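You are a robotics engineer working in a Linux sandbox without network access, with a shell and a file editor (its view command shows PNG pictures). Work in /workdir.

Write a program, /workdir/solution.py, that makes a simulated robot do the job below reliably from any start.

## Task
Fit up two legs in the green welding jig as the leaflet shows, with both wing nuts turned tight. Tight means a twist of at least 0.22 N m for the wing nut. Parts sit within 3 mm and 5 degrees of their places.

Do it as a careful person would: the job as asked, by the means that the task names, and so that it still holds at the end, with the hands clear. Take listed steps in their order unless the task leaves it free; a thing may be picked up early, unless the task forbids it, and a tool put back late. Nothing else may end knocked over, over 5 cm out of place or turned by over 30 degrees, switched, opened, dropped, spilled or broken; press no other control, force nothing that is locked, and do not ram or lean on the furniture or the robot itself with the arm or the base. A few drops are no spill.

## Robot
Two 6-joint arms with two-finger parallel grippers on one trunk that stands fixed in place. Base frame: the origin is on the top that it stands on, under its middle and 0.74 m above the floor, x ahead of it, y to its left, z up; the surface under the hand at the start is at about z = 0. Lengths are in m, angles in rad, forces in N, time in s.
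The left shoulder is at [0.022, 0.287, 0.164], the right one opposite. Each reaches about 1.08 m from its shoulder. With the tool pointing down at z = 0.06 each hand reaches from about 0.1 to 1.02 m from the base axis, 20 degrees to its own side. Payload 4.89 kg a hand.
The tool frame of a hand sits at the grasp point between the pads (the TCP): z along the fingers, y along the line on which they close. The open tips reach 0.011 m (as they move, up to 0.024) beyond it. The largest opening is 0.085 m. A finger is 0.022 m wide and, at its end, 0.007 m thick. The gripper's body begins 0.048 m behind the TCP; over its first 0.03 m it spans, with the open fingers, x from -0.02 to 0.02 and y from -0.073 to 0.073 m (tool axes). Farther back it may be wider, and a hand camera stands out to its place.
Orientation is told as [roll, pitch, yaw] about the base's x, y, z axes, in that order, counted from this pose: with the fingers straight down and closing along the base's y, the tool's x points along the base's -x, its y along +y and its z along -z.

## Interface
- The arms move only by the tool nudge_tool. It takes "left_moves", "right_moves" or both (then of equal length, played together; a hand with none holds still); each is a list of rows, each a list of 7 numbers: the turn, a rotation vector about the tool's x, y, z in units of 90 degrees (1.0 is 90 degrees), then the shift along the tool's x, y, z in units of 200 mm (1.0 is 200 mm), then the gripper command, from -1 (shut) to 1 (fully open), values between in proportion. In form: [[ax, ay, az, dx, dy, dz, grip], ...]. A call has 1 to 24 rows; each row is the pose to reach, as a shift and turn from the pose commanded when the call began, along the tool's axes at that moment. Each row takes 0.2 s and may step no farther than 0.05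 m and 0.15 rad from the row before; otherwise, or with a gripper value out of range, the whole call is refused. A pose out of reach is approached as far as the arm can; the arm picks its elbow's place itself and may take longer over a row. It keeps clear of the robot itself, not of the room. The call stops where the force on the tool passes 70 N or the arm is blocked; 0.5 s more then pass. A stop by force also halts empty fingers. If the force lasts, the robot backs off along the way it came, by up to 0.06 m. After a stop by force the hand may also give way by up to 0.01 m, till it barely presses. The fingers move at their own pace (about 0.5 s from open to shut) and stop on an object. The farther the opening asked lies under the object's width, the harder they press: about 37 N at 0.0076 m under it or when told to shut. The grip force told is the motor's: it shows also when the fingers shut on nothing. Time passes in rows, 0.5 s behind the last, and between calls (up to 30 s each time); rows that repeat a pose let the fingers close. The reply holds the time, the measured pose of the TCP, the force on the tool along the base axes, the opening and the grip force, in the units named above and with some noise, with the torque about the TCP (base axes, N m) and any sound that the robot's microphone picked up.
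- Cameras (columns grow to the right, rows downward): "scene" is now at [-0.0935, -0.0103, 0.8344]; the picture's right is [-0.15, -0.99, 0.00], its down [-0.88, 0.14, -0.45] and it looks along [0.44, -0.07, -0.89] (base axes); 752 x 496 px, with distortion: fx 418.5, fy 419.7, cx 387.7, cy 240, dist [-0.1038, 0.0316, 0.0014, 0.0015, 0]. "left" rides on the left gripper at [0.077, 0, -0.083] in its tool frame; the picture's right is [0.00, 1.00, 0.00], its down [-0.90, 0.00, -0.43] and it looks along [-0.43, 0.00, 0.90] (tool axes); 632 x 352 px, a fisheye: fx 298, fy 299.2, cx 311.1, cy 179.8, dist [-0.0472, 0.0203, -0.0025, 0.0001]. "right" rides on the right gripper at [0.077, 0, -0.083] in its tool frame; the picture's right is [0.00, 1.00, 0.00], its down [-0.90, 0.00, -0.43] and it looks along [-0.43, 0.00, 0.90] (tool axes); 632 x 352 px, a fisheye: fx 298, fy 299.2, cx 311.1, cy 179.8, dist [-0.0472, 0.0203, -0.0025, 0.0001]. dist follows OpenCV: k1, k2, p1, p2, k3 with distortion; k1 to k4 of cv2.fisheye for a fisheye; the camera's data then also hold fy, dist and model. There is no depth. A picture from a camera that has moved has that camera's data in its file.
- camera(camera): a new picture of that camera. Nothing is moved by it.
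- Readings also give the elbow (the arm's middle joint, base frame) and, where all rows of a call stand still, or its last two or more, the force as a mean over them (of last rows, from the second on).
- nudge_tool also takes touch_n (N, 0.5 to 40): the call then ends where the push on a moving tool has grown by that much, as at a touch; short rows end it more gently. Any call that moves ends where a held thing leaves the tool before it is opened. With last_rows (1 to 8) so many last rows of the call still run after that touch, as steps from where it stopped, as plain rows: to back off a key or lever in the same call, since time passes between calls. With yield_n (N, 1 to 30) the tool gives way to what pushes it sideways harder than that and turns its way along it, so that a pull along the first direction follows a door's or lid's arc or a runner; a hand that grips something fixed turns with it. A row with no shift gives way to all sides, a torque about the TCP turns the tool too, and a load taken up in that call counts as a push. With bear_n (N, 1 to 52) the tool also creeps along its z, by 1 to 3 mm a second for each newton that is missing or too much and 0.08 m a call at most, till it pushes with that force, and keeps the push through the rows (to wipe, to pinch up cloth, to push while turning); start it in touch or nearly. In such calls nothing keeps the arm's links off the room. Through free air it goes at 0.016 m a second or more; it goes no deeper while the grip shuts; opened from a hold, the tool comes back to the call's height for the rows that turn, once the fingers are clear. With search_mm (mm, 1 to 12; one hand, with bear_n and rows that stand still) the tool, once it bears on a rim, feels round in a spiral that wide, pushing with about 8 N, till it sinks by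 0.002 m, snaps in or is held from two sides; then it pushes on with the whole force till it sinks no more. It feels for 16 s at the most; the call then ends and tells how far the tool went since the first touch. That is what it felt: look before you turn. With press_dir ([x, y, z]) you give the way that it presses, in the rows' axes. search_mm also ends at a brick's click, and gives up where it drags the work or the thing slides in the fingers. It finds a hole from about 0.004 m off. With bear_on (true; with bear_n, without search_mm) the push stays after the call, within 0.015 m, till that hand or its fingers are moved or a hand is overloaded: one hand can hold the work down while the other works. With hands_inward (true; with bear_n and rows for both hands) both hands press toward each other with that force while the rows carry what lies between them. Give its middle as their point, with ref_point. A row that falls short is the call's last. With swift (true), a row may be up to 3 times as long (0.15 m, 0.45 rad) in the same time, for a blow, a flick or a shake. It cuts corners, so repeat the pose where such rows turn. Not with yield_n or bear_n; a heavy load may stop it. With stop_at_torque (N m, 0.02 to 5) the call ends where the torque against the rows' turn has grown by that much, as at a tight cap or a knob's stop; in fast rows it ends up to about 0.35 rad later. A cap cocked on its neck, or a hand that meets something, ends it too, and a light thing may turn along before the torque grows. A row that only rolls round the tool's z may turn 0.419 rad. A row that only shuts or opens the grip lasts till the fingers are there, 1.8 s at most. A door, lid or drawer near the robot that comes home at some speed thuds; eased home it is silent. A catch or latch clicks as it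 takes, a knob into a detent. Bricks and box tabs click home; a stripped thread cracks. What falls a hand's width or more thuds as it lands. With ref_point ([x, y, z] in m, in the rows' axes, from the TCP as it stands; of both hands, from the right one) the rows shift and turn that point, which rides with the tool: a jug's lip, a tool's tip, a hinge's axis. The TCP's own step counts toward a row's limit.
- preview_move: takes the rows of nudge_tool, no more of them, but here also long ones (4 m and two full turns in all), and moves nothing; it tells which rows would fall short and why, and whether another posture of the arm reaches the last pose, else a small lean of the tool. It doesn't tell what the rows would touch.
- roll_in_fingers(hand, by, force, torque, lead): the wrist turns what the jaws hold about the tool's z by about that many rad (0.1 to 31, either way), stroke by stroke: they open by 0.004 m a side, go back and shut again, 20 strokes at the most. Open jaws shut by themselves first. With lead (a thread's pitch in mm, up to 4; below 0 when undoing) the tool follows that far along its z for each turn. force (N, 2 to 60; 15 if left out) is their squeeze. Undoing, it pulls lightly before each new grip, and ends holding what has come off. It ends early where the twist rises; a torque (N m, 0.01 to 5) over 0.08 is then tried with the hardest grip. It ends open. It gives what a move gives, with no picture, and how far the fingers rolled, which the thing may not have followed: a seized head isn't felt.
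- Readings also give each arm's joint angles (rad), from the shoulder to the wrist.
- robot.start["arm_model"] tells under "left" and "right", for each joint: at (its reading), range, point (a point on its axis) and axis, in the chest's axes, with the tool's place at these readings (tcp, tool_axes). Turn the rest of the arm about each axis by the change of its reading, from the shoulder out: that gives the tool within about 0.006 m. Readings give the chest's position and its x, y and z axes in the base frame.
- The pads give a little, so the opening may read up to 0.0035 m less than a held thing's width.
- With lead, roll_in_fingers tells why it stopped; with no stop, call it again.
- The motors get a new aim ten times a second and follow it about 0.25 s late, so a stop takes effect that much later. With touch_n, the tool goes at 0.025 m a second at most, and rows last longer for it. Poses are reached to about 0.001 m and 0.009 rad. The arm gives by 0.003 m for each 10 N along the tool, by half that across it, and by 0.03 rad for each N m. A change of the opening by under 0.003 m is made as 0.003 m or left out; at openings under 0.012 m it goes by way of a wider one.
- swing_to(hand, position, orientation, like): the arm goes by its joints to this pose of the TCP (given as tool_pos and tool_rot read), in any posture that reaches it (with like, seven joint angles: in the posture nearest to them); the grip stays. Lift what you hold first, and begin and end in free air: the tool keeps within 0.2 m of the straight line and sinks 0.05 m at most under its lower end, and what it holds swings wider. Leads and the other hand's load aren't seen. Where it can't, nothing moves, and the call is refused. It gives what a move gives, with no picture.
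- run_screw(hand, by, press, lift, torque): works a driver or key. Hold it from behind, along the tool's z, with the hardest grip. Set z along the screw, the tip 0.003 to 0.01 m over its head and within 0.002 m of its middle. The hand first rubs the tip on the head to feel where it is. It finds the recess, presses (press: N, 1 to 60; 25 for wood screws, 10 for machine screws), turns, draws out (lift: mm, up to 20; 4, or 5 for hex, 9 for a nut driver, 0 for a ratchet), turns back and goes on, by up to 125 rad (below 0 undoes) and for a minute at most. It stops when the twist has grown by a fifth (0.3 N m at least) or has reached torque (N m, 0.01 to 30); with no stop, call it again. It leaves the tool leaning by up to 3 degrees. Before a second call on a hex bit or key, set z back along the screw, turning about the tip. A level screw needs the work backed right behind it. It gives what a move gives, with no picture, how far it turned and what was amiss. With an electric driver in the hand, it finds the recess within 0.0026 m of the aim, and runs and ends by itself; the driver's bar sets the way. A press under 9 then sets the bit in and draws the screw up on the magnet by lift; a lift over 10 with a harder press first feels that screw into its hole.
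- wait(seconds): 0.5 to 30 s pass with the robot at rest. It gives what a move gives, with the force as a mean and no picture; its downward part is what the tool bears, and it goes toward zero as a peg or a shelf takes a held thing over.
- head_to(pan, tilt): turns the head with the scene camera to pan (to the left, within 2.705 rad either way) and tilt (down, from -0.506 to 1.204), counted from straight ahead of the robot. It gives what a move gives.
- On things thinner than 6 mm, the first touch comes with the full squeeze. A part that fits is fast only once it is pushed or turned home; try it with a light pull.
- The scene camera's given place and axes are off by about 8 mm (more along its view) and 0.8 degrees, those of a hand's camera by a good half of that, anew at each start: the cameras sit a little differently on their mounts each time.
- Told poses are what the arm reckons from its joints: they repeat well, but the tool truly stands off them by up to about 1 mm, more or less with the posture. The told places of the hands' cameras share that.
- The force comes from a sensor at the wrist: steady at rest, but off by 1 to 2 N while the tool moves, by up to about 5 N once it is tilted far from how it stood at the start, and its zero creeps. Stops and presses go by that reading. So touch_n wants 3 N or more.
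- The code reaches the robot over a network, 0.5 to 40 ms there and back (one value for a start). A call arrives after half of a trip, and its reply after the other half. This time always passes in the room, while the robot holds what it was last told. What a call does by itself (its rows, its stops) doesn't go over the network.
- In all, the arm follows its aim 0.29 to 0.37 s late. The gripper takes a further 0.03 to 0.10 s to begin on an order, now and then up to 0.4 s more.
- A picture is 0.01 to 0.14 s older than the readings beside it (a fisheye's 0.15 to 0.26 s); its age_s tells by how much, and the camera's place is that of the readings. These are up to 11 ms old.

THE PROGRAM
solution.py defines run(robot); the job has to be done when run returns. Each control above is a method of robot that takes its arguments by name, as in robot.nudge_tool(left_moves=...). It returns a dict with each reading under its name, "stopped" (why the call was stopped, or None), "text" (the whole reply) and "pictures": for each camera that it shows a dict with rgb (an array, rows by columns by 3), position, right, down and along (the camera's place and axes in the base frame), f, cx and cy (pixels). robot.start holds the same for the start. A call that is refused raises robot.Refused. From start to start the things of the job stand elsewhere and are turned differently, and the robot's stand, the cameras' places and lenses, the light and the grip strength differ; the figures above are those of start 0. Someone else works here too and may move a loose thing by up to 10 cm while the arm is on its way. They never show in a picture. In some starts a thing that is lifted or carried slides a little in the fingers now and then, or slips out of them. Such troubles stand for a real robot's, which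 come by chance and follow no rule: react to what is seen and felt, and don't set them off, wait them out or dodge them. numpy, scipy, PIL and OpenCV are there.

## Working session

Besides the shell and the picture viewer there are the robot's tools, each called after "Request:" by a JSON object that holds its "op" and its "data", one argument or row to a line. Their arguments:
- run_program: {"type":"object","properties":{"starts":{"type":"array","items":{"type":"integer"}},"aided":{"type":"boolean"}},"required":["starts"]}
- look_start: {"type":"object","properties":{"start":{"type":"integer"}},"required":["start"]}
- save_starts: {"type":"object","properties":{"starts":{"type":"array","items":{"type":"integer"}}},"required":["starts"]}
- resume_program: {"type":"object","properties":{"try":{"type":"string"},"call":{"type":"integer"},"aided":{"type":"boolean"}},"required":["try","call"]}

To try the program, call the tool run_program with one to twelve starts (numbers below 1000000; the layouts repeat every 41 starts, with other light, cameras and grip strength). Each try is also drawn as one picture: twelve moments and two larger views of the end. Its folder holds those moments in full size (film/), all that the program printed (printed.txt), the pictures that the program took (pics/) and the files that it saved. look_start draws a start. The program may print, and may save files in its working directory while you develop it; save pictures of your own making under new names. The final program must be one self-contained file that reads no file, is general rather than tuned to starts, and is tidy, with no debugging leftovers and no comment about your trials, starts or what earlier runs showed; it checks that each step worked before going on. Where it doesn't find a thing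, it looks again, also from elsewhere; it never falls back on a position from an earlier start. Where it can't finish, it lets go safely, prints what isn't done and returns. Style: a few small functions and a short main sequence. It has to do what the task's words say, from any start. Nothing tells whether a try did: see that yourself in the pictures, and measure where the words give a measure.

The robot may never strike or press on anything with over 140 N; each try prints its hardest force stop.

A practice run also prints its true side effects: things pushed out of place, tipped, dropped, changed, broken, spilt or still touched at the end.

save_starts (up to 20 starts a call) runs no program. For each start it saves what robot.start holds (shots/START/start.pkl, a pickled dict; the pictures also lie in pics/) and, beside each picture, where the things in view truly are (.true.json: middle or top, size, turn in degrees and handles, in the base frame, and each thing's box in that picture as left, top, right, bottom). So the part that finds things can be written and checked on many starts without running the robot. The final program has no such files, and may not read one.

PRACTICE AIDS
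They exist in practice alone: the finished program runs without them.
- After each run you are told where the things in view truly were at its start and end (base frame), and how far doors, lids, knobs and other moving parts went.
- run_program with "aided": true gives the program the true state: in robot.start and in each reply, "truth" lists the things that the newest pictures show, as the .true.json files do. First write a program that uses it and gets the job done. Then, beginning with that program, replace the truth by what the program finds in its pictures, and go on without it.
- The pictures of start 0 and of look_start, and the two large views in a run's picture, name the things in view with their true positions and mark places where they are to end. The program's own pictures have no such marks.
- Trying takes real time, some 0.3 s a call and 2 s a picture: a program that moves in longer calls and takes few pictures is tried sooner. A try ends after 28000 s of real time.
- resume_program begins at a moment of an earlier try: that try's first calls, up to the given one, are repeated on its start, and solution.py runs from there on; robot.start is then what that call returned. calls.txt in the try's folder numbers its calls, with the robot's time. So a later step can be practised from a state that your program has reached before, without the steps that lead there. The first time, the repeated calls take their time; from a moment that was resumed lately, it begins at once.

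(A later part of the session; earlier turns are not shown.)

View /workdir/tmp/a.png

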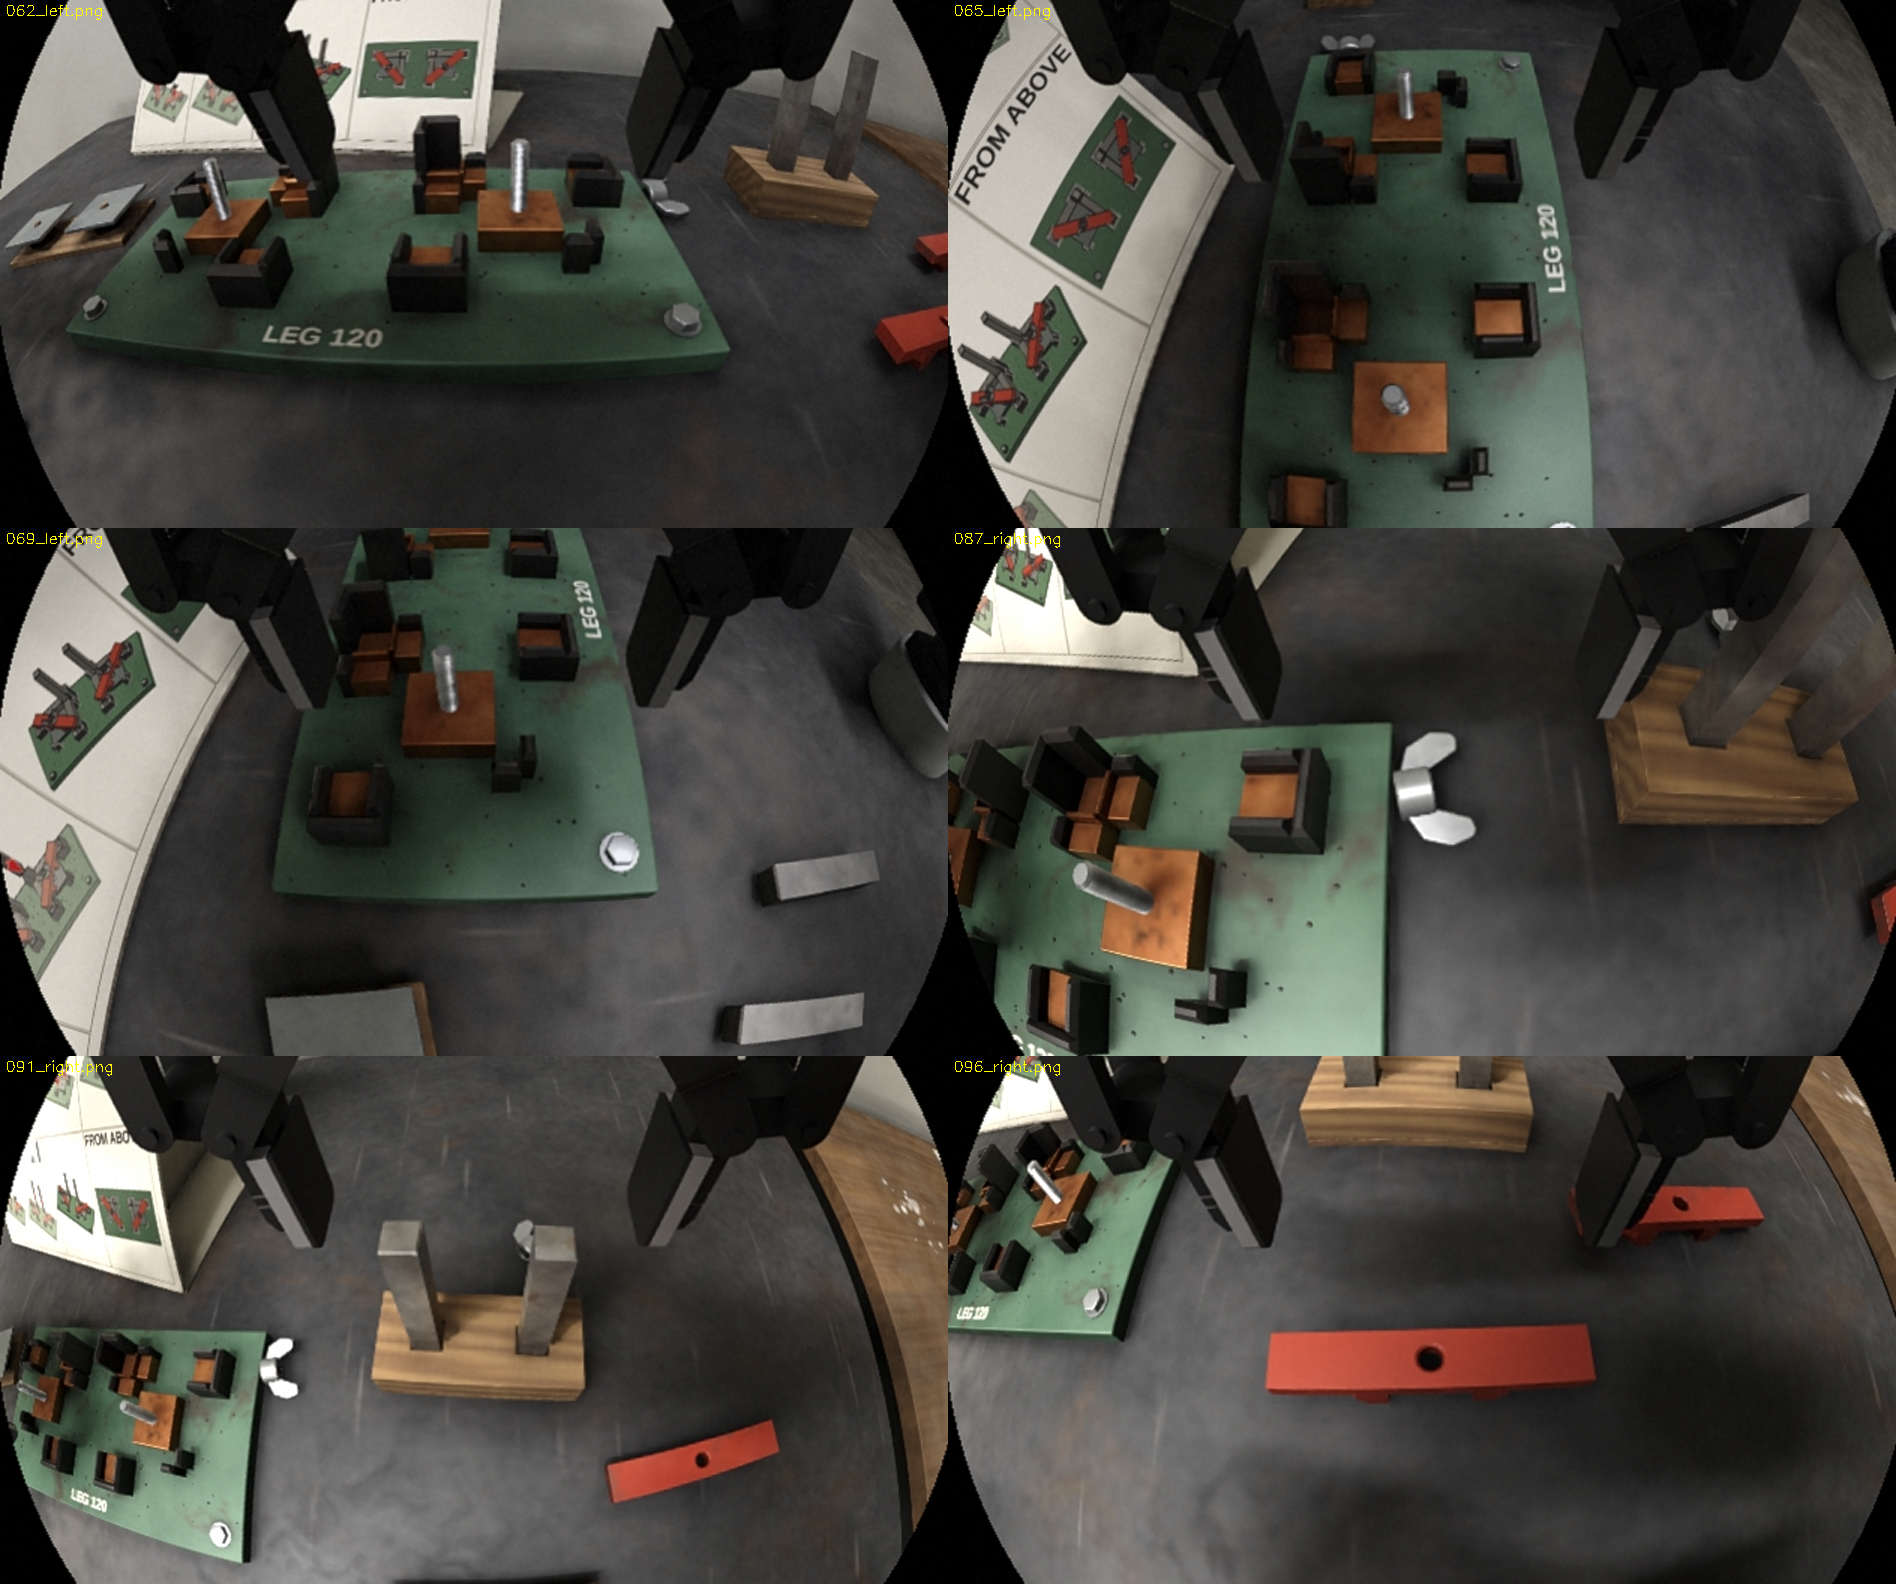

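View /workdir/tmp/b.png

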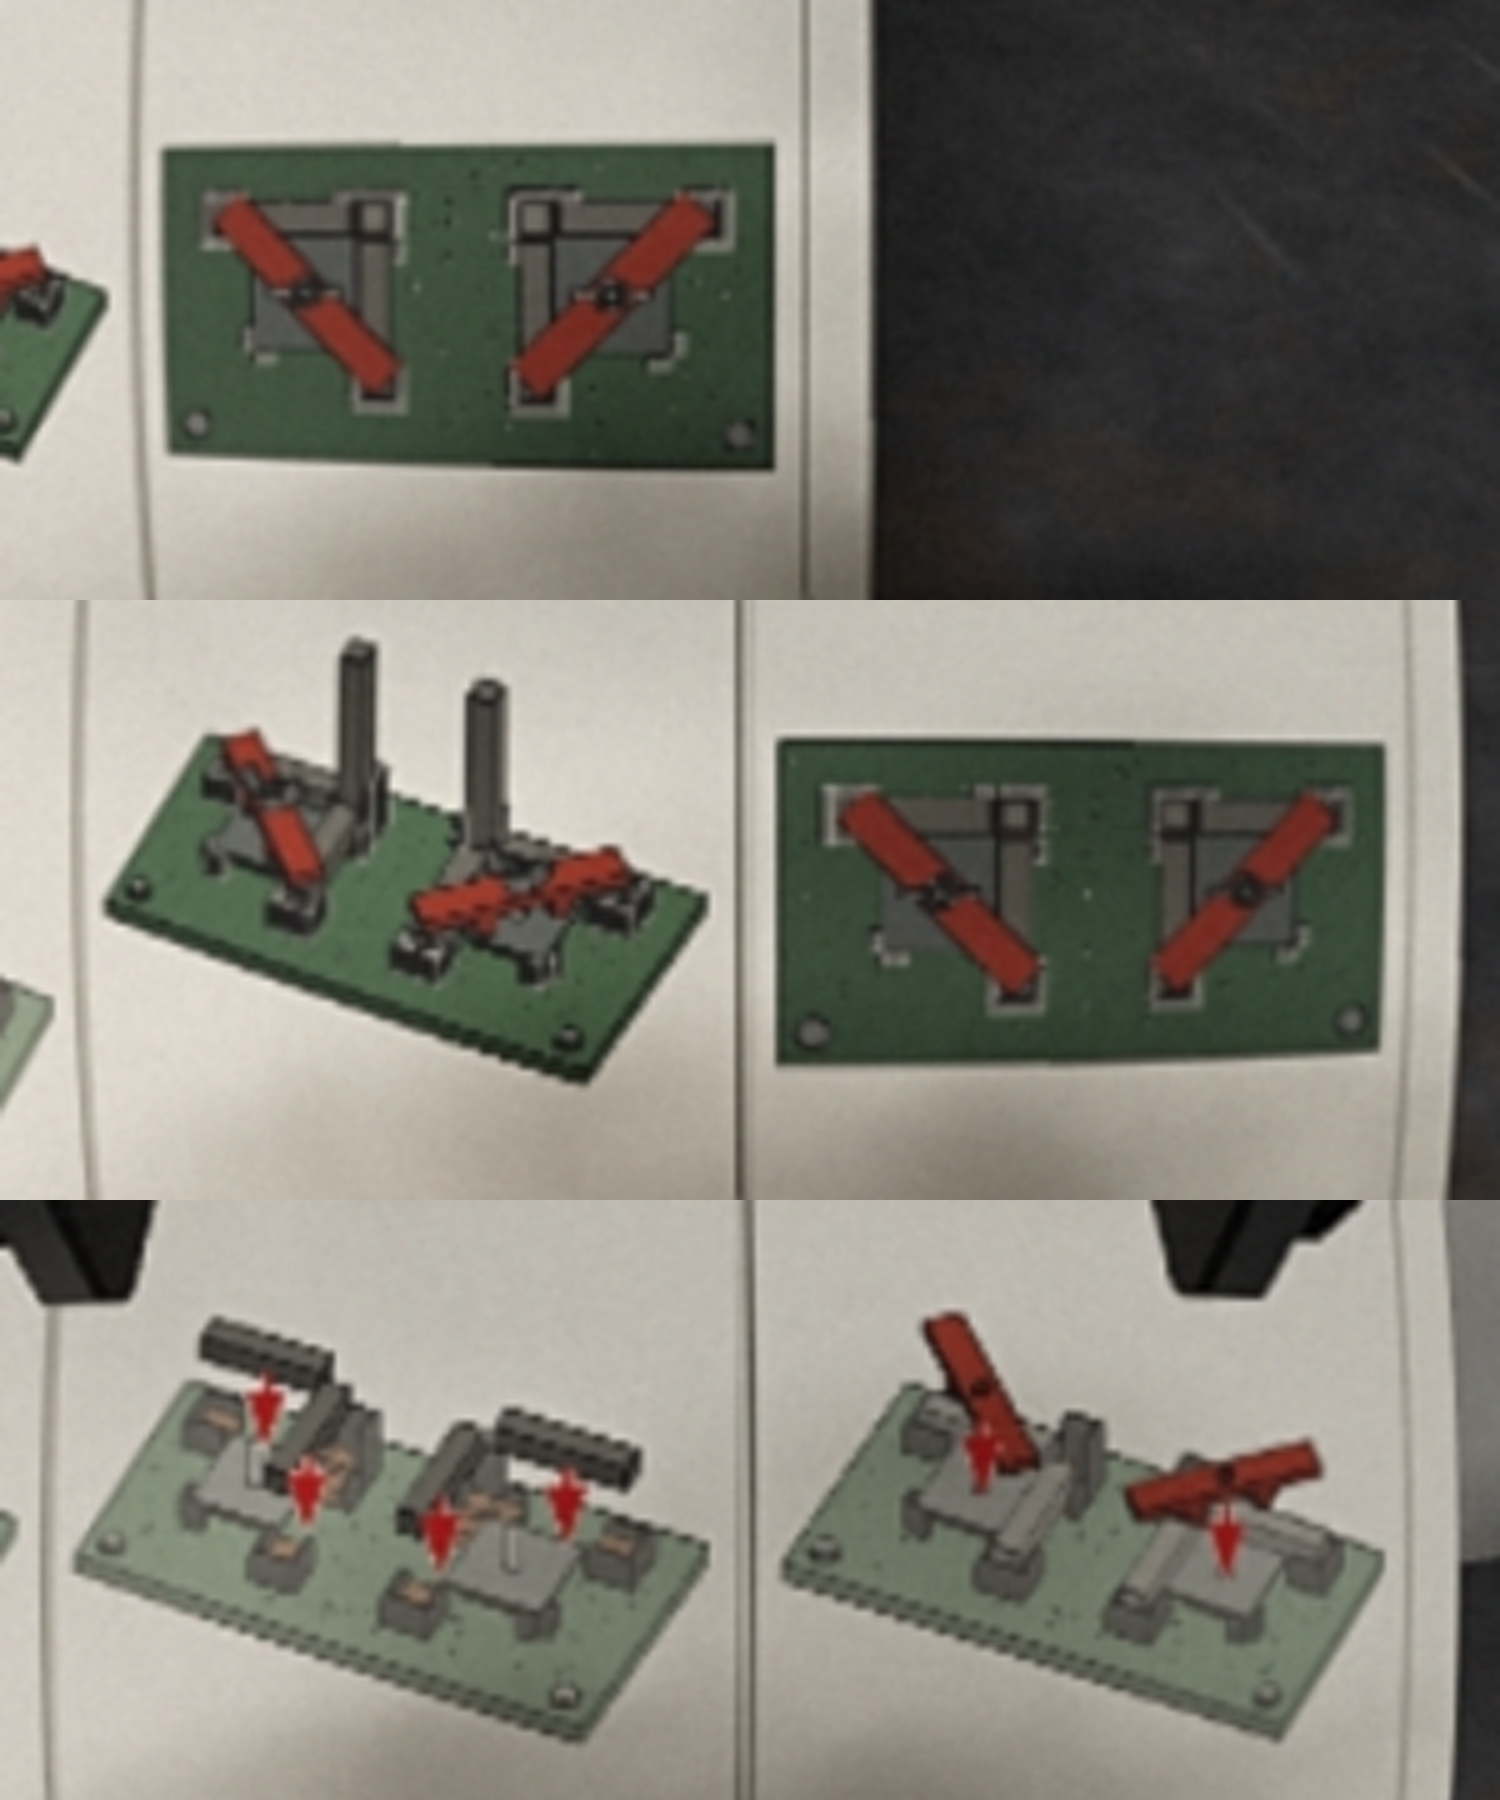

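View /workdir/runs/005_start0/film.png

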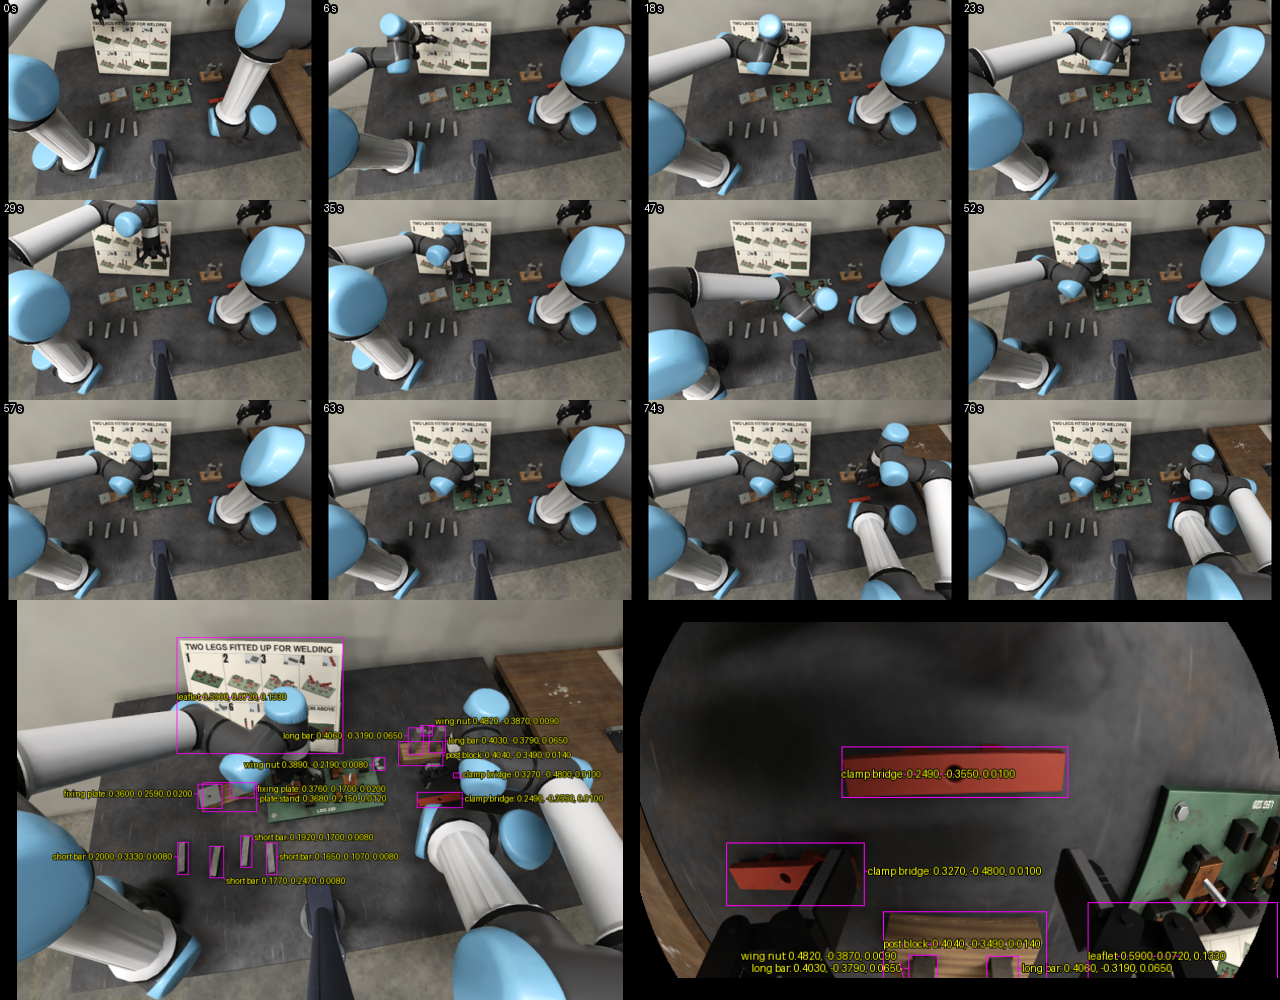

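```bash
cd /workdir; ls runs/005_start0/film; python3 - <<'E'
import pickle
l=pickle.load(open('runs/005_start0/log.pkl','rb'))
r=l[-3]
print(r.keys()); print(r['truth'])
print({a:b for a,b in r['pictures']['right'].items() if a!='rgb'})
E
cat > tmp/lay.py <<'E'
import json,cv2,numpy as np
col={'fixing plate':(200,200,200),'short bar':(255,200,100),'long bar':(255,255,255),'clamp bridge':(0,0,255),'wing nut':(0,255,255),'leaflet':(120,120,120),'plate stand':(50,120,200),'post block':(50,120,200)}
ims=[]
for s in range(41):
    im=np.zeros((210,300,3),np.uint8)
    def px(x,y): return (int(150-y*240),int(185-x*240))
    seen={}
    for c in ['scene','left','right']:
        for t in json.load(open(f'shots/{s}/pics/000_{c}.true.json'))['things']: seen[(t['name'],tuple(t['centre']))]=t
    for t in seen.values():
        a=np.radians(t['yaw']); u=np.array([np.cos(a),np.sin(a)]); v=np.array([-u[1],u[0]]); sz=t['size']
        l,w=(sz[0],sz[1]) if t['name']!='short bar' else (sz[1],sz[2])
        c=np.array(t['centre'][:2])
        cv2.polylines(im,[np.array([px(*(c+i*l/2*u+j*w/2*v)) for i,j in((1,1),(1,-1),(-1,-1),(-1,1))])],True,col[t['name']],1)
    for y in(.42,-.42): cv2.circle(im,px(.06,y),18,(255,150,0),1)
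    cv2.circle(im,px(0,0),10,(255,150,0),1)
    cv2.putText(im,str(s),(3,15),0,0.5,(0,255,0),1); cv2.rectangle(im,(0,0),(299,209),(60,60,60))
    ims.append(im)
ims.append(ims[0]*0)
cv2.imwrite('tmp/a.png',np.vstack([np.hstack(ims[k:k+6]) for k in range(0,42,6)]))
E
python3 tmp/lay.py
```

```text
00_0s.png
01_6s.png
02_18s.png
03_23s.png
04_29s.png
05_35s.png
06_47s.png
07_52s.png
08_57s.png
09_63s.png
10_74s.png
11_76s.png
dict_keys(['stopped', 'text', 'taken', 'truth', 'pictures'])
[{'name': 'fixing plate', 'centre': [0.36, 0.259, 0.02], 'size': [0.056, 0.056, 0.003], 'yaw': -79.0, 'tilt': 0, 'foot_top_z': [0.018, 0.021]}, {'name': 'short bar', 'centre': [0.2, 0.333, 0.008], 'size': [0.016, 0.016, 0.077], 'yaw': -90.0, 'tilt': 90, 'foot_top_z': [0.0, 0.016]}, {'name': 'short bar', 'centre': [0.177, 0.247, 0.008], 'size': [0.016, 0.016, 0.077], 'yaw': -101.0, 'tilt': 90, 'foot_top_z': [0.0, 0.016]}, {'name': 'long bar', 'centre': [0.406, -0.319, 0.065], 'size': [0.016, 0.016, 0.12], 'yaw': -93.0, 'tilt': 0, 'foot_top_z': [0.005, 0.125]}, {'name': 'clamp bridge', 'centre': [0.327, -0.48, 0.01], 'size': [0.12, 0.022, 0.02], 'yaw': -82.0, 'tilt': 0, 'foot_top_z': [0.0, 0.02]}, {'name': 'fixing plate', 'centre': [0.376, 0.17, 0.02], 'size': [0.056, 0.056, 0.003], 'yaw': -79.0, 'tilt': 0, 'foot_top_z': [0.018, 0.021]}, {'name': 'short bar', 'centre': [0.165, 0.107, 0.008], 'size': [0.016, 0.016, 0.077], 'yaw': -90.0, 'tilt': 90, 'foot_top_z': [0.0, 0.016]}, {'name': 'short bar', 'centre': [0.192, 0.17, 0.008], 'size': [0.016, 0.016, 0.077], 'yaw': -99.0, 'tilt': 90, 'foot_top_z': [0.0, 0.016]}, {'name': 'long bar', 'centre': [0.403, -0.379, 0.065], 'size': [0.016, 0.016, 0.12], 'yaw': -93.0, 'tilt': 0, 'foot_top_z': [0.005, 0.125]}, {'name': 'clamp bridge', 'centre': [0.249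, -0.355, 0.01], 'size': [0.12, 0.022, 0.02], 'yaw': -88.0, 'tilt': 0, 'foot_top_z': [0.0, 0.02]}, {'name': 'wing nut', 'centre': [0.389, -0.219, 0.008], 'size': [0.04, 0.017, 0.024], 'yaw': 11.0, 'tilt': 90, 'foot_top_z': [-0.004, 0.021]}, {'name': 'wing nut', 'centre': [0.482, -0.387, 0.009], 'size': [0.04, 0.017, 0.024], 'yaw': 44.0, 'tilt': 90, 'foot_top_z': [0.0, 0.017]}, {'name': 'post block', 'centre': [0.404, -0.349, 0.014], 'size': [0.12, 0.056, 0.028], 'yaw': -93.0, 'tilt': 0, 'foot_top_z': [0.0, 0.028]}, {'name': 'plate stand', 'centre': [0.368, 0.215, 0.012], 'size': [0.15, 0.06, 0.023], 'yaw': -79.0, 'tilt': 0, 'foot_top_z': [0.0, 0.023]}, {'name': 'leaflet', 'centre': [0.59, 0.072, 0.133], 'size': [0.42, 0.193, 0.265], 'yaw': -103.0, 'tilt': 0, 'foot_top_z': [0.0, 0.265]}]
{'position': array([ 0.3246, -0.2185,  0.144 ]), 'right': array([-0.0017,  1.    ,  0.0055]), 'down': array([ 9.037e-01, -9.000e-04,  4.282e-01]), 'along': array([ 0.4282,  0.0057, -0.9037]), 'f': 298.0, 'cx': 311.1, 'cy': 179.8, 'fy': 299.2, 'dist': array([-0.0472,  0.0203, -0.0025,  0.0001]), 'model': 'fisheye', 'age_s': 0.243}
```

View /workdir/tmp/a.png

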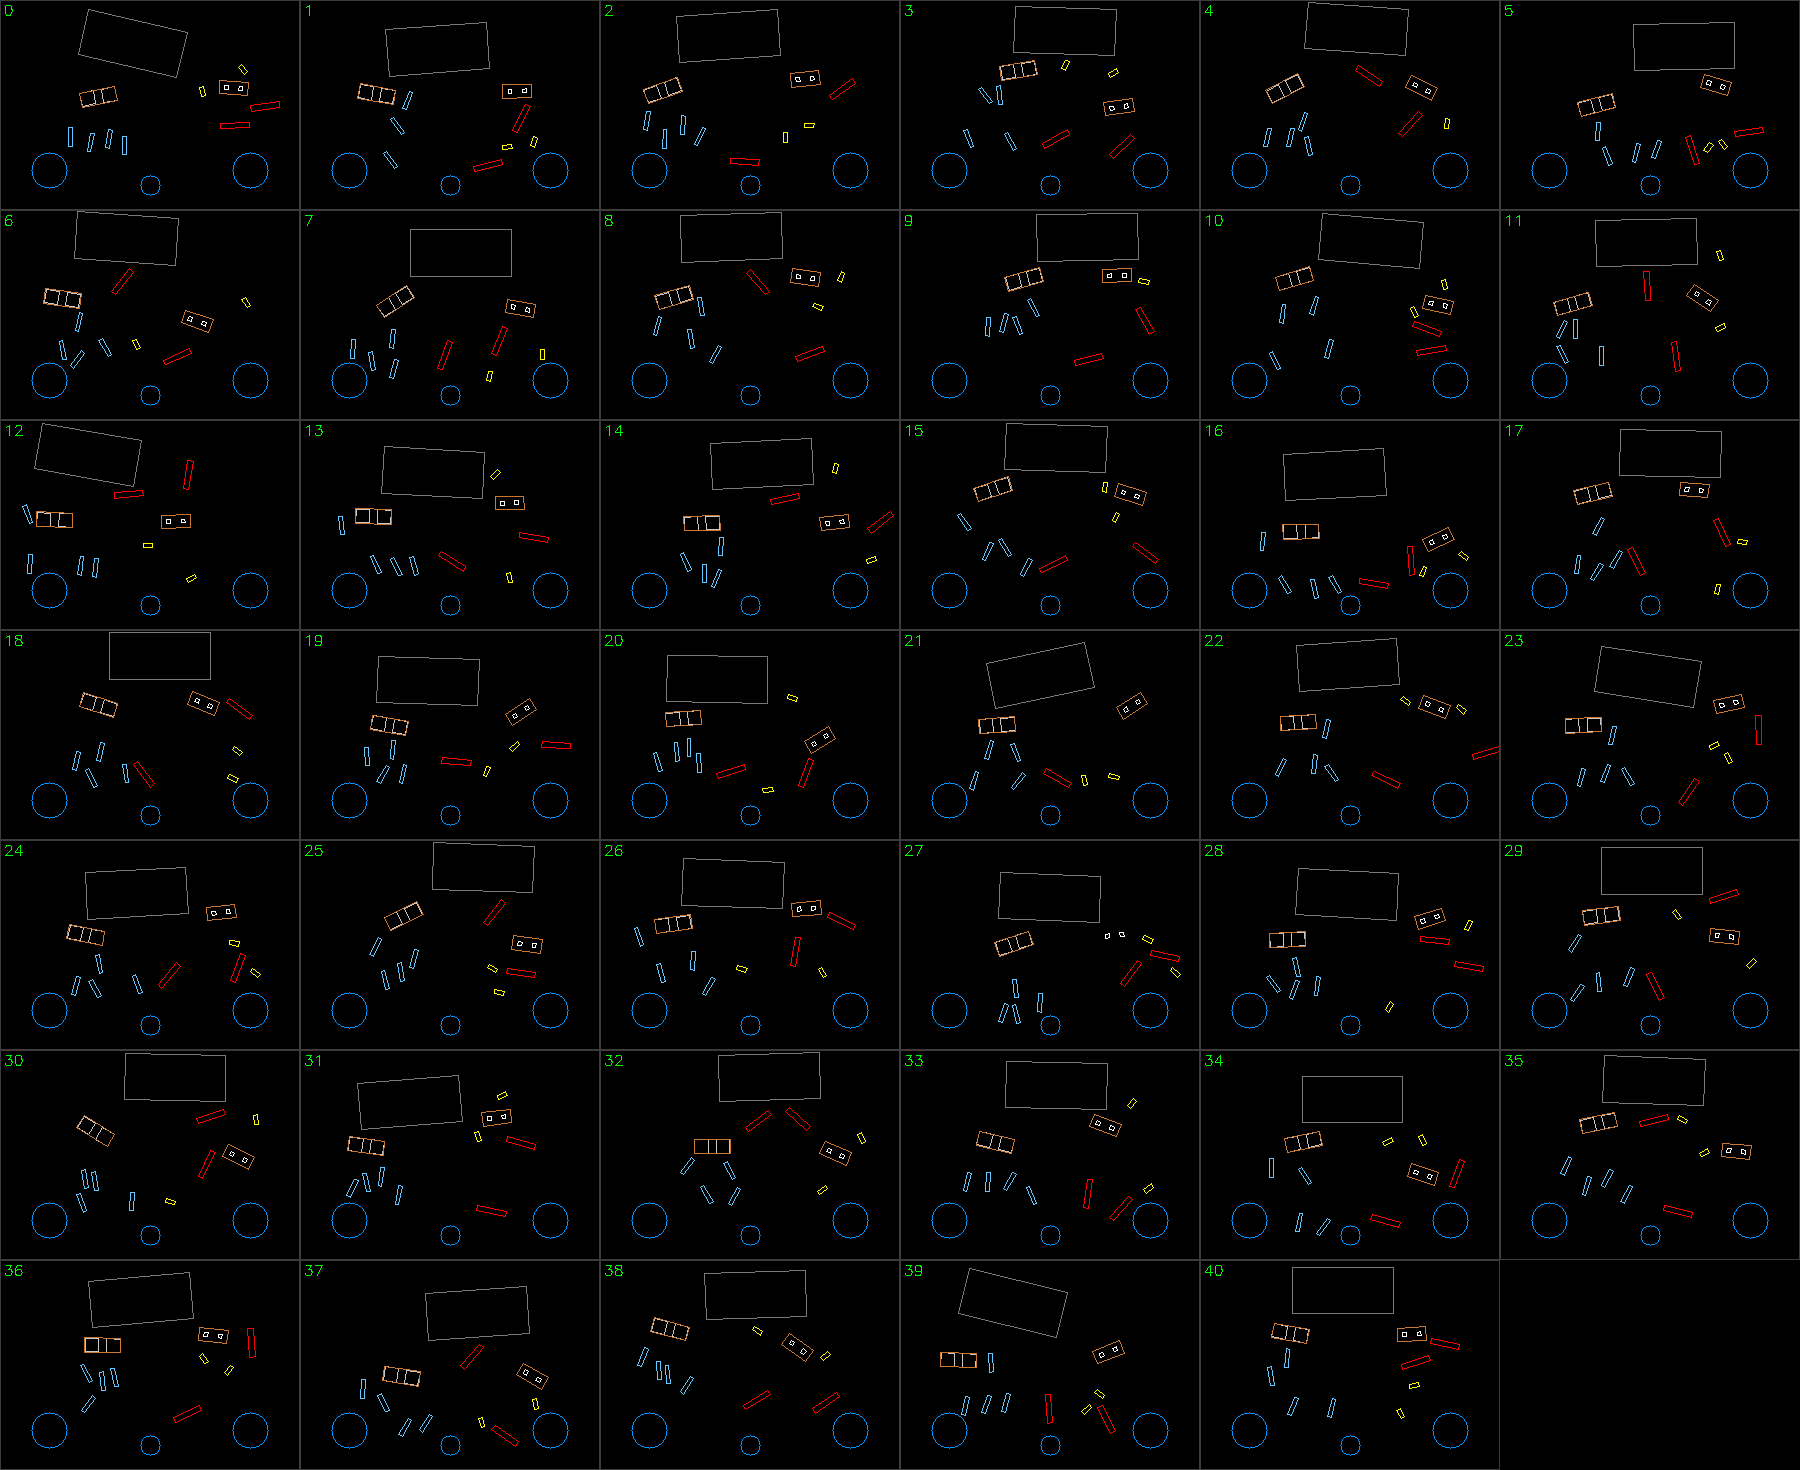

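```bash
cd /workdir; cat > tmp/vis.py <<'E'
import numpy as np, cv2, json, pickle
from scipy.spatial.transform import Rotation as Rot
class Cam:
    def __init__(s,pic,fix=np.zeros(6)):
        s.pic=pic; s.rgb=pic['rgb']
        R=np.array([pic['right'],pic['down'],pic['along']]).T
        u,_,vt=np.linalg.svd(R); R=u@vt
        s.p=np.array(pic['position'])+R@fix[:3]; s.R=R@Rot.from_rotvec(fix[3:6]).as_matrix()
        s.f=np.array([pic['f'],pic['fy']]); s.c=np.array([pic['cx'],pic['cy']]); s.k=pic['dist']; s.fish=pic['model']=='fisheye'
        if len(fix)>6: s.f=s.f*(1+fix[6]); s.c=s.c+fix[7:9]
    def proj(s,P):
        q=(np.asarray(P)-s.p)@s.R; k=s.k
        if s.fish:
            r=np.hypot(q[...,0],q[...,1])+1e-12; t=np.arctan2(r,q[...,2]); t2=t*t
            d=t*(1+t2*(k[0]+t2*(k[1]+t2*(k[2]+t2*k[3]))))
            return q[...,:2]*(d/r)[...,None]*s.f+s.c
        x,y=q[...,0]/q[...,2],q[...,1]/q[...,2]; r2=x*x+y*y; g=1+r2*(k[0]+r2*(k[1]+r2*k[4]))
        return np.stack([x*g+2*k[2]*x*y+k[3]*(r2+2*x*x),y*g+k[2]*(r2+2*y*y)+2*k[3]*x*y],-1)*s.f+s.c
    def ray(s,uv):
        K=np.array([[s.f[0],0,s.c[0]],[0,s.f[1],s.c[1]],[0,0,1]]); uv=np.array(uv,float).reshape(-1,1,2)
        q=(cv2.fisheye.undistortPoints(uv,K,np.array(s.k)) if s.fish else cv2.undistortPoints(uv,K,np.array(s.k))).reshape(-1,2)
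        d=np.c_[q,np.ones(len(q))]@s.R.T; return d/np.linalg.norm(d,axis=1)[:,None]
    def ortho(s,c,z,half=(0.1,0.18),res=0.00025,yaw=0):
        a=np.arange(half[0],-half[0],-res); b=np.arange(half[1],-half[1],-res)
        A,B=np.meshgrid(a,b,indexing='ij'); co,si=np.cos(yaw),np.sin(yaw)
        uv=s.proj(np.stack([c[0]+co*A-si*B,c[1]+si*A+co*B,A*0+z],-1)).astype(np.float32)
        return cv2.remap(s.rgb,uv[...,0],uv[...,1],cv2.INTER_CUBIC)
def load(path):
    d=json.load(open(path[:-4]+'.json')); d['rgb']=cv2.imread(path)[:,:,::-1].copy(); return d
def save(name,im): cv2.imwrite(name,np.ascontiguousarray(im[:,:,::-1]))
E
cat > tmp/ba.py <<'E'
import sys; sys.path.insert(0,'tmp')
from vis import *
from scipy.optimize import least_squares
names=[38,41,45,48,51,55,58,62,65,69,73]
pics=[load(f'runs/005_start0/pics/{n:03d}_left.png') for n in names]
fix=np.zeros(9); zb=0.01
# match patches of the board plane between views, then solve for the hand-eye error and the board height
for it in range(4):
    res=0.0005; half=(0.1,0.18); c=(0.345,-0.04)
    O=[Cam(p,fix).ortho(c,zb,half,res) for p in pics]
    G=[cv2.GaussianBlur(o[...,1].astype(np.float32),(0,0),1) for o in O]
    G=[g/(cv2.GaussianBlur(g,(0,0),8)+1) for g in G]
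    M=[cv2.erode(cv2.morphologyEx(((o[...,1]>1.12*o[...,0])|(o.min(2)>120)).astype(np.uint8),cv2.MORPH_CLOSE,np.ones((9,9))),np.ones((25,25))) for o in O]
    obs=[]
    for i in range(len(pics)):
        pts=cv2.goodFeaturesToTrack(G[i],60,0.02,10,mask=M[i])
        if pts is None: continue
        for j in range(len(pics)):
            if i==j: continue
            for x,y in pts.reshape(-1,2).astype(int):
                w=10; sr=22 if it==0 else 5
                if min(x,y)<w+sr or x>G[i].shape[1]-w-sr-1 or y>G[i].shape[0]-w-sr-1: continue
                r=cv2.matchTemplate(G[j][y-w-sr:y+w+sr+1,x-w-sr:x+w+sr+1],G[i][y-w:y+w+1,x-w:x+w+1],cv2.TM_CCOEFF_NORMED)
                _,m,_,(a,b)=cv2.minMaxLoc(r)
                if m<0.8 or min(a,b)==0 or max(a,b)==2*sr: continue
                da=(r[b,a-1]-r[b,a+1])/(2*(r[b,a-1]+r[b,a+1]-2*m)); db=(r[b-1,a]-r[b+1,a])/(2*(r[b-1,a]+r[b+1,a]-2*m))
                P=lambda x,y:np.array([c[0]+half[0]-y*res,c[1]+half[1]-x*res,zb])
                obs.append((i,j,*Cam(pics[i],fix).proj(P(x,y)),*Cam(pics[j],fix).proj(P(x+a-sr+da,y+b-sr+db))))
    obs=np.array(obs)
    def resid(v,n=9):
        f=np.r_[v[:6],v[7:10]] if len(v)>7 else np.r_[v[:6],0,0,0]
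        cams=[Cam(p,f) for p in pics]; A=np.zeros((len(obs),2));B=A.copy()
        for k,cm in enumerate(cams):
            for col,out,sl in((0,A,slice(2,4)),(1,B,slice(4,6))):
                m=obs[:,col]==k
                if m.any():
                    d=cm.ray(obs[m,sl]); out[m]=(cm.p+d*((v[6]-cm.p[2])/d[:,2])[:,None])[:,:2]
        return (A-B).ravel()*1000
    s=least_squares(resid,np.r_[fix[:6],zb],loss='cauchy',f_scale=1 if it==0 else 0.3,x_scale=0.01)
    fix=np.r_[s.x[:6],0,0,0]; zb=s.x[6]
    print(len(obs),s.x.round(5),np.median(abs(s.fun)),s.cost)
s2=least_squares(resid,np.r_[s.x,0,0,0],loss='cauchy',f_scale=0.3,x_scale=[0.01]*8+[1,1]); print(s2.x.round(5),np.median(abs(s2.fun)),s2.cost)
r=s.fun.reshape(-1,2)
for k in range(len(pics)): print(names[k],(obs[:,0]==k).sum(),np.median(r[obs[:,0]==k],0).round(2))
np.save('tmp/fix0.npy',fix)
save('tmp/a.png',np.vstack([Cam(pics[k],fix).ortho(c,0.022) for k in (1,2)]))
E
python3 tmp/ba.py
```

```text
4166 [-0.00074 -0.00043 -0.001   -0.00507  0.00677  0.00615  0.01185] 0.2643147821854951 1987.509687013291
3736 [-0.00084 -0.00041 -0.00099 -0.0051   0.0073   0.00583  0.01183] 0.2176135600285914 240.6575723882699
3674 [-0.00083 -0.0004  -0.001   -0.00505  0.00729  0.00577  0.01183] 0.21578634851211753 234.88820959312355
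3710 [-0.00083 -0.00038 -0.00101 -0.00497  0.00726  0.0058   0.01185] 0.2144813068411522 235.76907952530067
[-8.5000e-04 -3.4000e-04 -1.3400e-03 -5.5300e-03  1.0040e-02  5.9000e-03
  1.1820e-02  1.5400e-03  7.7877e-01  2.1625e-01] 0.2099967736078727 233.98576217654073
38 373 [-0.07 -0.05]
41 397 [0.01 0.02]
45 392 [-0.03 -0.  ]
48 349 [ 0.29 -0.18]
51 347 [0.04 0.03]
55 381 [0.04 0.16]
58 266 [0.47 0.  ]
62 193 [-0.41  0.23]
65 354 [-0.11  0.18]
69 313 [-0.07 -0.24]
73 345 [ 0.04 -0.18]
```

View /workdir/tmp/a.png

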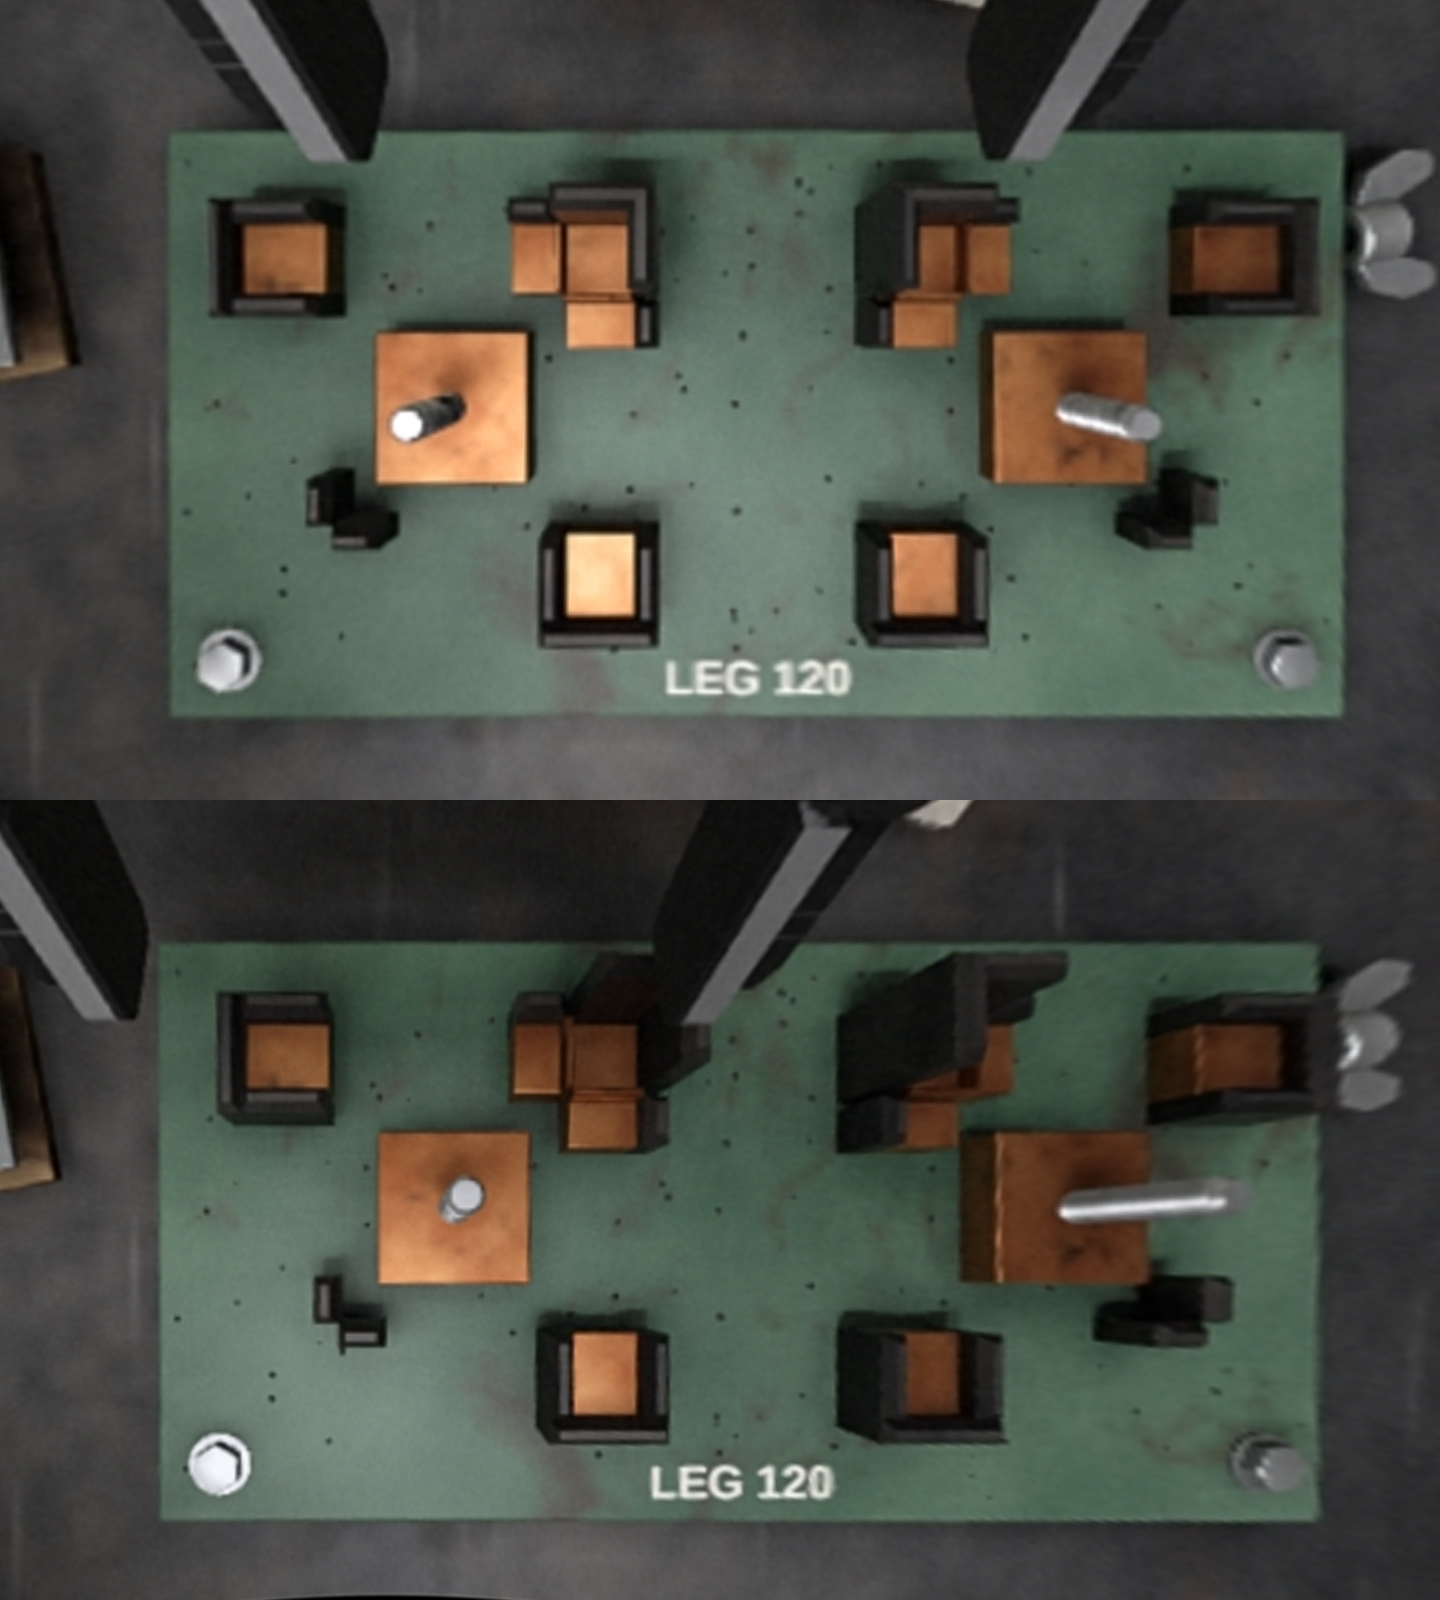

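```bash
cd /workdir; cat > tmp/meas.py <<'E'
import sys; sys.path.insert(0,'tmp')
from vis import *
from scipy.optimize import least_squares
from scipy.ndimage import map_coordinates
names=[38,41,45,48,51,55,58,62,65,69,73]
pics=[load(f'runs/005_start0/pics/{n:03d}_left.png') for n in names]
fix=np.load('tmp/fix0.npy')[:6]
# (parameter, start value)
P=dict(bx=.077,by=.155,bz=.012, px0=-.0155,px1=.0225,py0=.058,py1=.096,pz=.024,
  ax0=-.048,ax1=-.028,ay0=.031,ay1=.048,az=.024, cx0=.033,cx1=.05,cy0=.108,cy1=.129, dx0=.019,ey1=.062)
keys=list(P)
def model(v):
    p=dict(zip(keys,v)); E=[]
    def rect(x0,x1,y0,y1,z,ch,skip=()):
        for s in(1,-1):
            c=[(x0,s*y0,z),(x1,s*y0,z),(x1,s*y1,z),(x0,s*y1,z)]
            n=[(0,-s,0),(1,0,0),(0,s,0),(-1,0,0)]
            for k in range(4):
                if k in skip: continue
                for t in np.linspace(.15,.85,8): E.append((*(np.array(c[k])*(1-t)+np.array(c[(k+1)%4])*t),*n[k],ch))
    rect(-p['bx'],p['bx'],0,p['by'],p['bz'],0,(0,))
    rect(p['px0'],p['px1'],p['py0'],p['py1'],p['pz'],1)
    rect(p['ax0'],p['ax1'],p['ay0'],p['ay1'],p['az'],2)
    rect(p['cx0'],p['cx1'],p['cy0'],p['cy1'],p['az'],2)
    rect(p['dx0'],.03,p['ay0'],p['ay1'],p['az'],1,(0,1))
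    rect(p['cx0'],p['cx1'],.052,p['ey1'],p['az'],1,(0,1))
    return np.array(E)
def world(X,pose):
    R=Rot.from_euler('z',pose[2]).as_matrix(); return X@R.T+[pose[0],pose[1],0]
n=len(keys); v=np.r_[[P[k] for k in keys],0.3398,-0.0495,0,np.zeros(3*len(pics)),fix]
def cams(v):
    out=[]
    for i,p in enumerate(pics):
        c=Cam(p,v[-6:]); c.p=c.p+v[n+3+3*i:n+6+3*i]; out.append(c)
    return out
for it,w in enumerate([5,3,2,2]):
    obs=[]; E=model(v[:n]); X=world(E[:,:3],v[n:n+3]); N=E[:,3:6]
    for c in cams(v):
        f=c.rgb.astype(float); ch=[f[...,1]-f[...,0],f[...,0]-f[...,1],f[...,0]-f[...,2]]
        uv=c.proj(X); T=np.cross(N,[0,0,1]); t=c.proj(X+T*1e-4)-uv; nn=np.c_[t[:,1],-t[:,0]]; nn/=np.linalg.norm(nn,axis=1)[:,None]
        nn*=np.sign(((c.proj(X+N*1e-4)-uv)*nn).sum(1))[:,None]
        s=np.arange(-w-.5,w+.51,.25); Q=uv[:,None]+nn[:,None]*s[None,:,None]
        prof=np.array([map_coordinates(cv2.GaussianBlur(x,(0,0),.7),[Q[...,1],Q[...,0]],order=3) for x in ch])[E[:,6].astype(int),np.arange(len(E))]
        g=prof[:,:-4]-prof[:,4:]; k=g.argmax(1)
        facing=((c.p-X)*N).sum(1)
        ok=(k>0)&(k<g.shape[1]-1)&(g.max(1)>4)&np.where(E[:,6]==2,facing>-0.01,facing<0.0)&(uv>5).all(1)&(uv<[625,345]).all(1)
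        obs.append((ok,uv+nn*s[k+2][:,None],nn))
    def resid(v):
        X=world(model(v[:n])[:,:3],v[n:n+3])
        return np.concatenate([((c.proj(X[ok])-q[ok])*nn[ok]).sum(1) for c,(ok,q,nn) in zip(cams(v),obs)]+[v[n+3:-6]/0.0005,[(v[2]-.012)*1e5]])
    s=least_squares(resid,v,loss='soft_l1',f_scale=.3,x_scale=1e-3,max_nfev=12); v=s.x
    print(len(s.fun),np.median(abs(s.fun)))
print({k:round(x*1000,2) for k,x in zip(keys,v)},v[n:n+3],v[-6:]); print((v[n+3:-6].reshape(-1,3)*1000).round(2))
pickle.dump((cams(v),v[n:n+3]),open('tmp/cams0.pkl','wb'))
E
python3 tmp/meas.py
```

```text
1550 0.2282406211715325
1554 0.2240717951723411
1516 0.21301571701113242
1505 0.23278753029564347
{'bx': np.float64(77.15), 'by': np.float64(154.68), 'bz': np.float64(12.0), 'px0': np.float64(-13.45), 'px1': np.float64(24.36), 'py0': np.float64(58.14), 'py1': np.float64(95.93), 'pz': np.float64(23.89), 'ax0': np.float64(-45.0), 'ax1': np.float64(-25.46), 'ay0': np.float64(31.97), 'ay1': np.float64(48.2), 'az': np.float64(24.46), 'cx0': np.float64(34.97), 'cx1': np.float64(50.64), 'cy0': np.float64(107.66), 'cy1': np.float64(126.58), 'dx0': np.float64(20.57), 'ey1': np.float64(61.9)} [ 0.33792517 -0.05000684 -0.00084879] [-0.00016052 -0.00067286 -0.00170896 -0.00839791  0.00470653  0.00681365]
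[[-0.3   0.15  0.02]
 [-0.1   0.    0.23]
 [ 0.16  0.06  0.17]
 [-0.39  0.14  0.11]
 [-0.   -0.09  0.01]
 [ 0.08  0.02  0.14]
 [ 0.02 -0.08 -0.07]
 [ 0.02 -0.24  0.17]
 [ 0.09 -0.08 -0.5 ]
 [ 0.03 -0.11 -0.73]
 [ 0.03  0.42 -0.1 ]]
```

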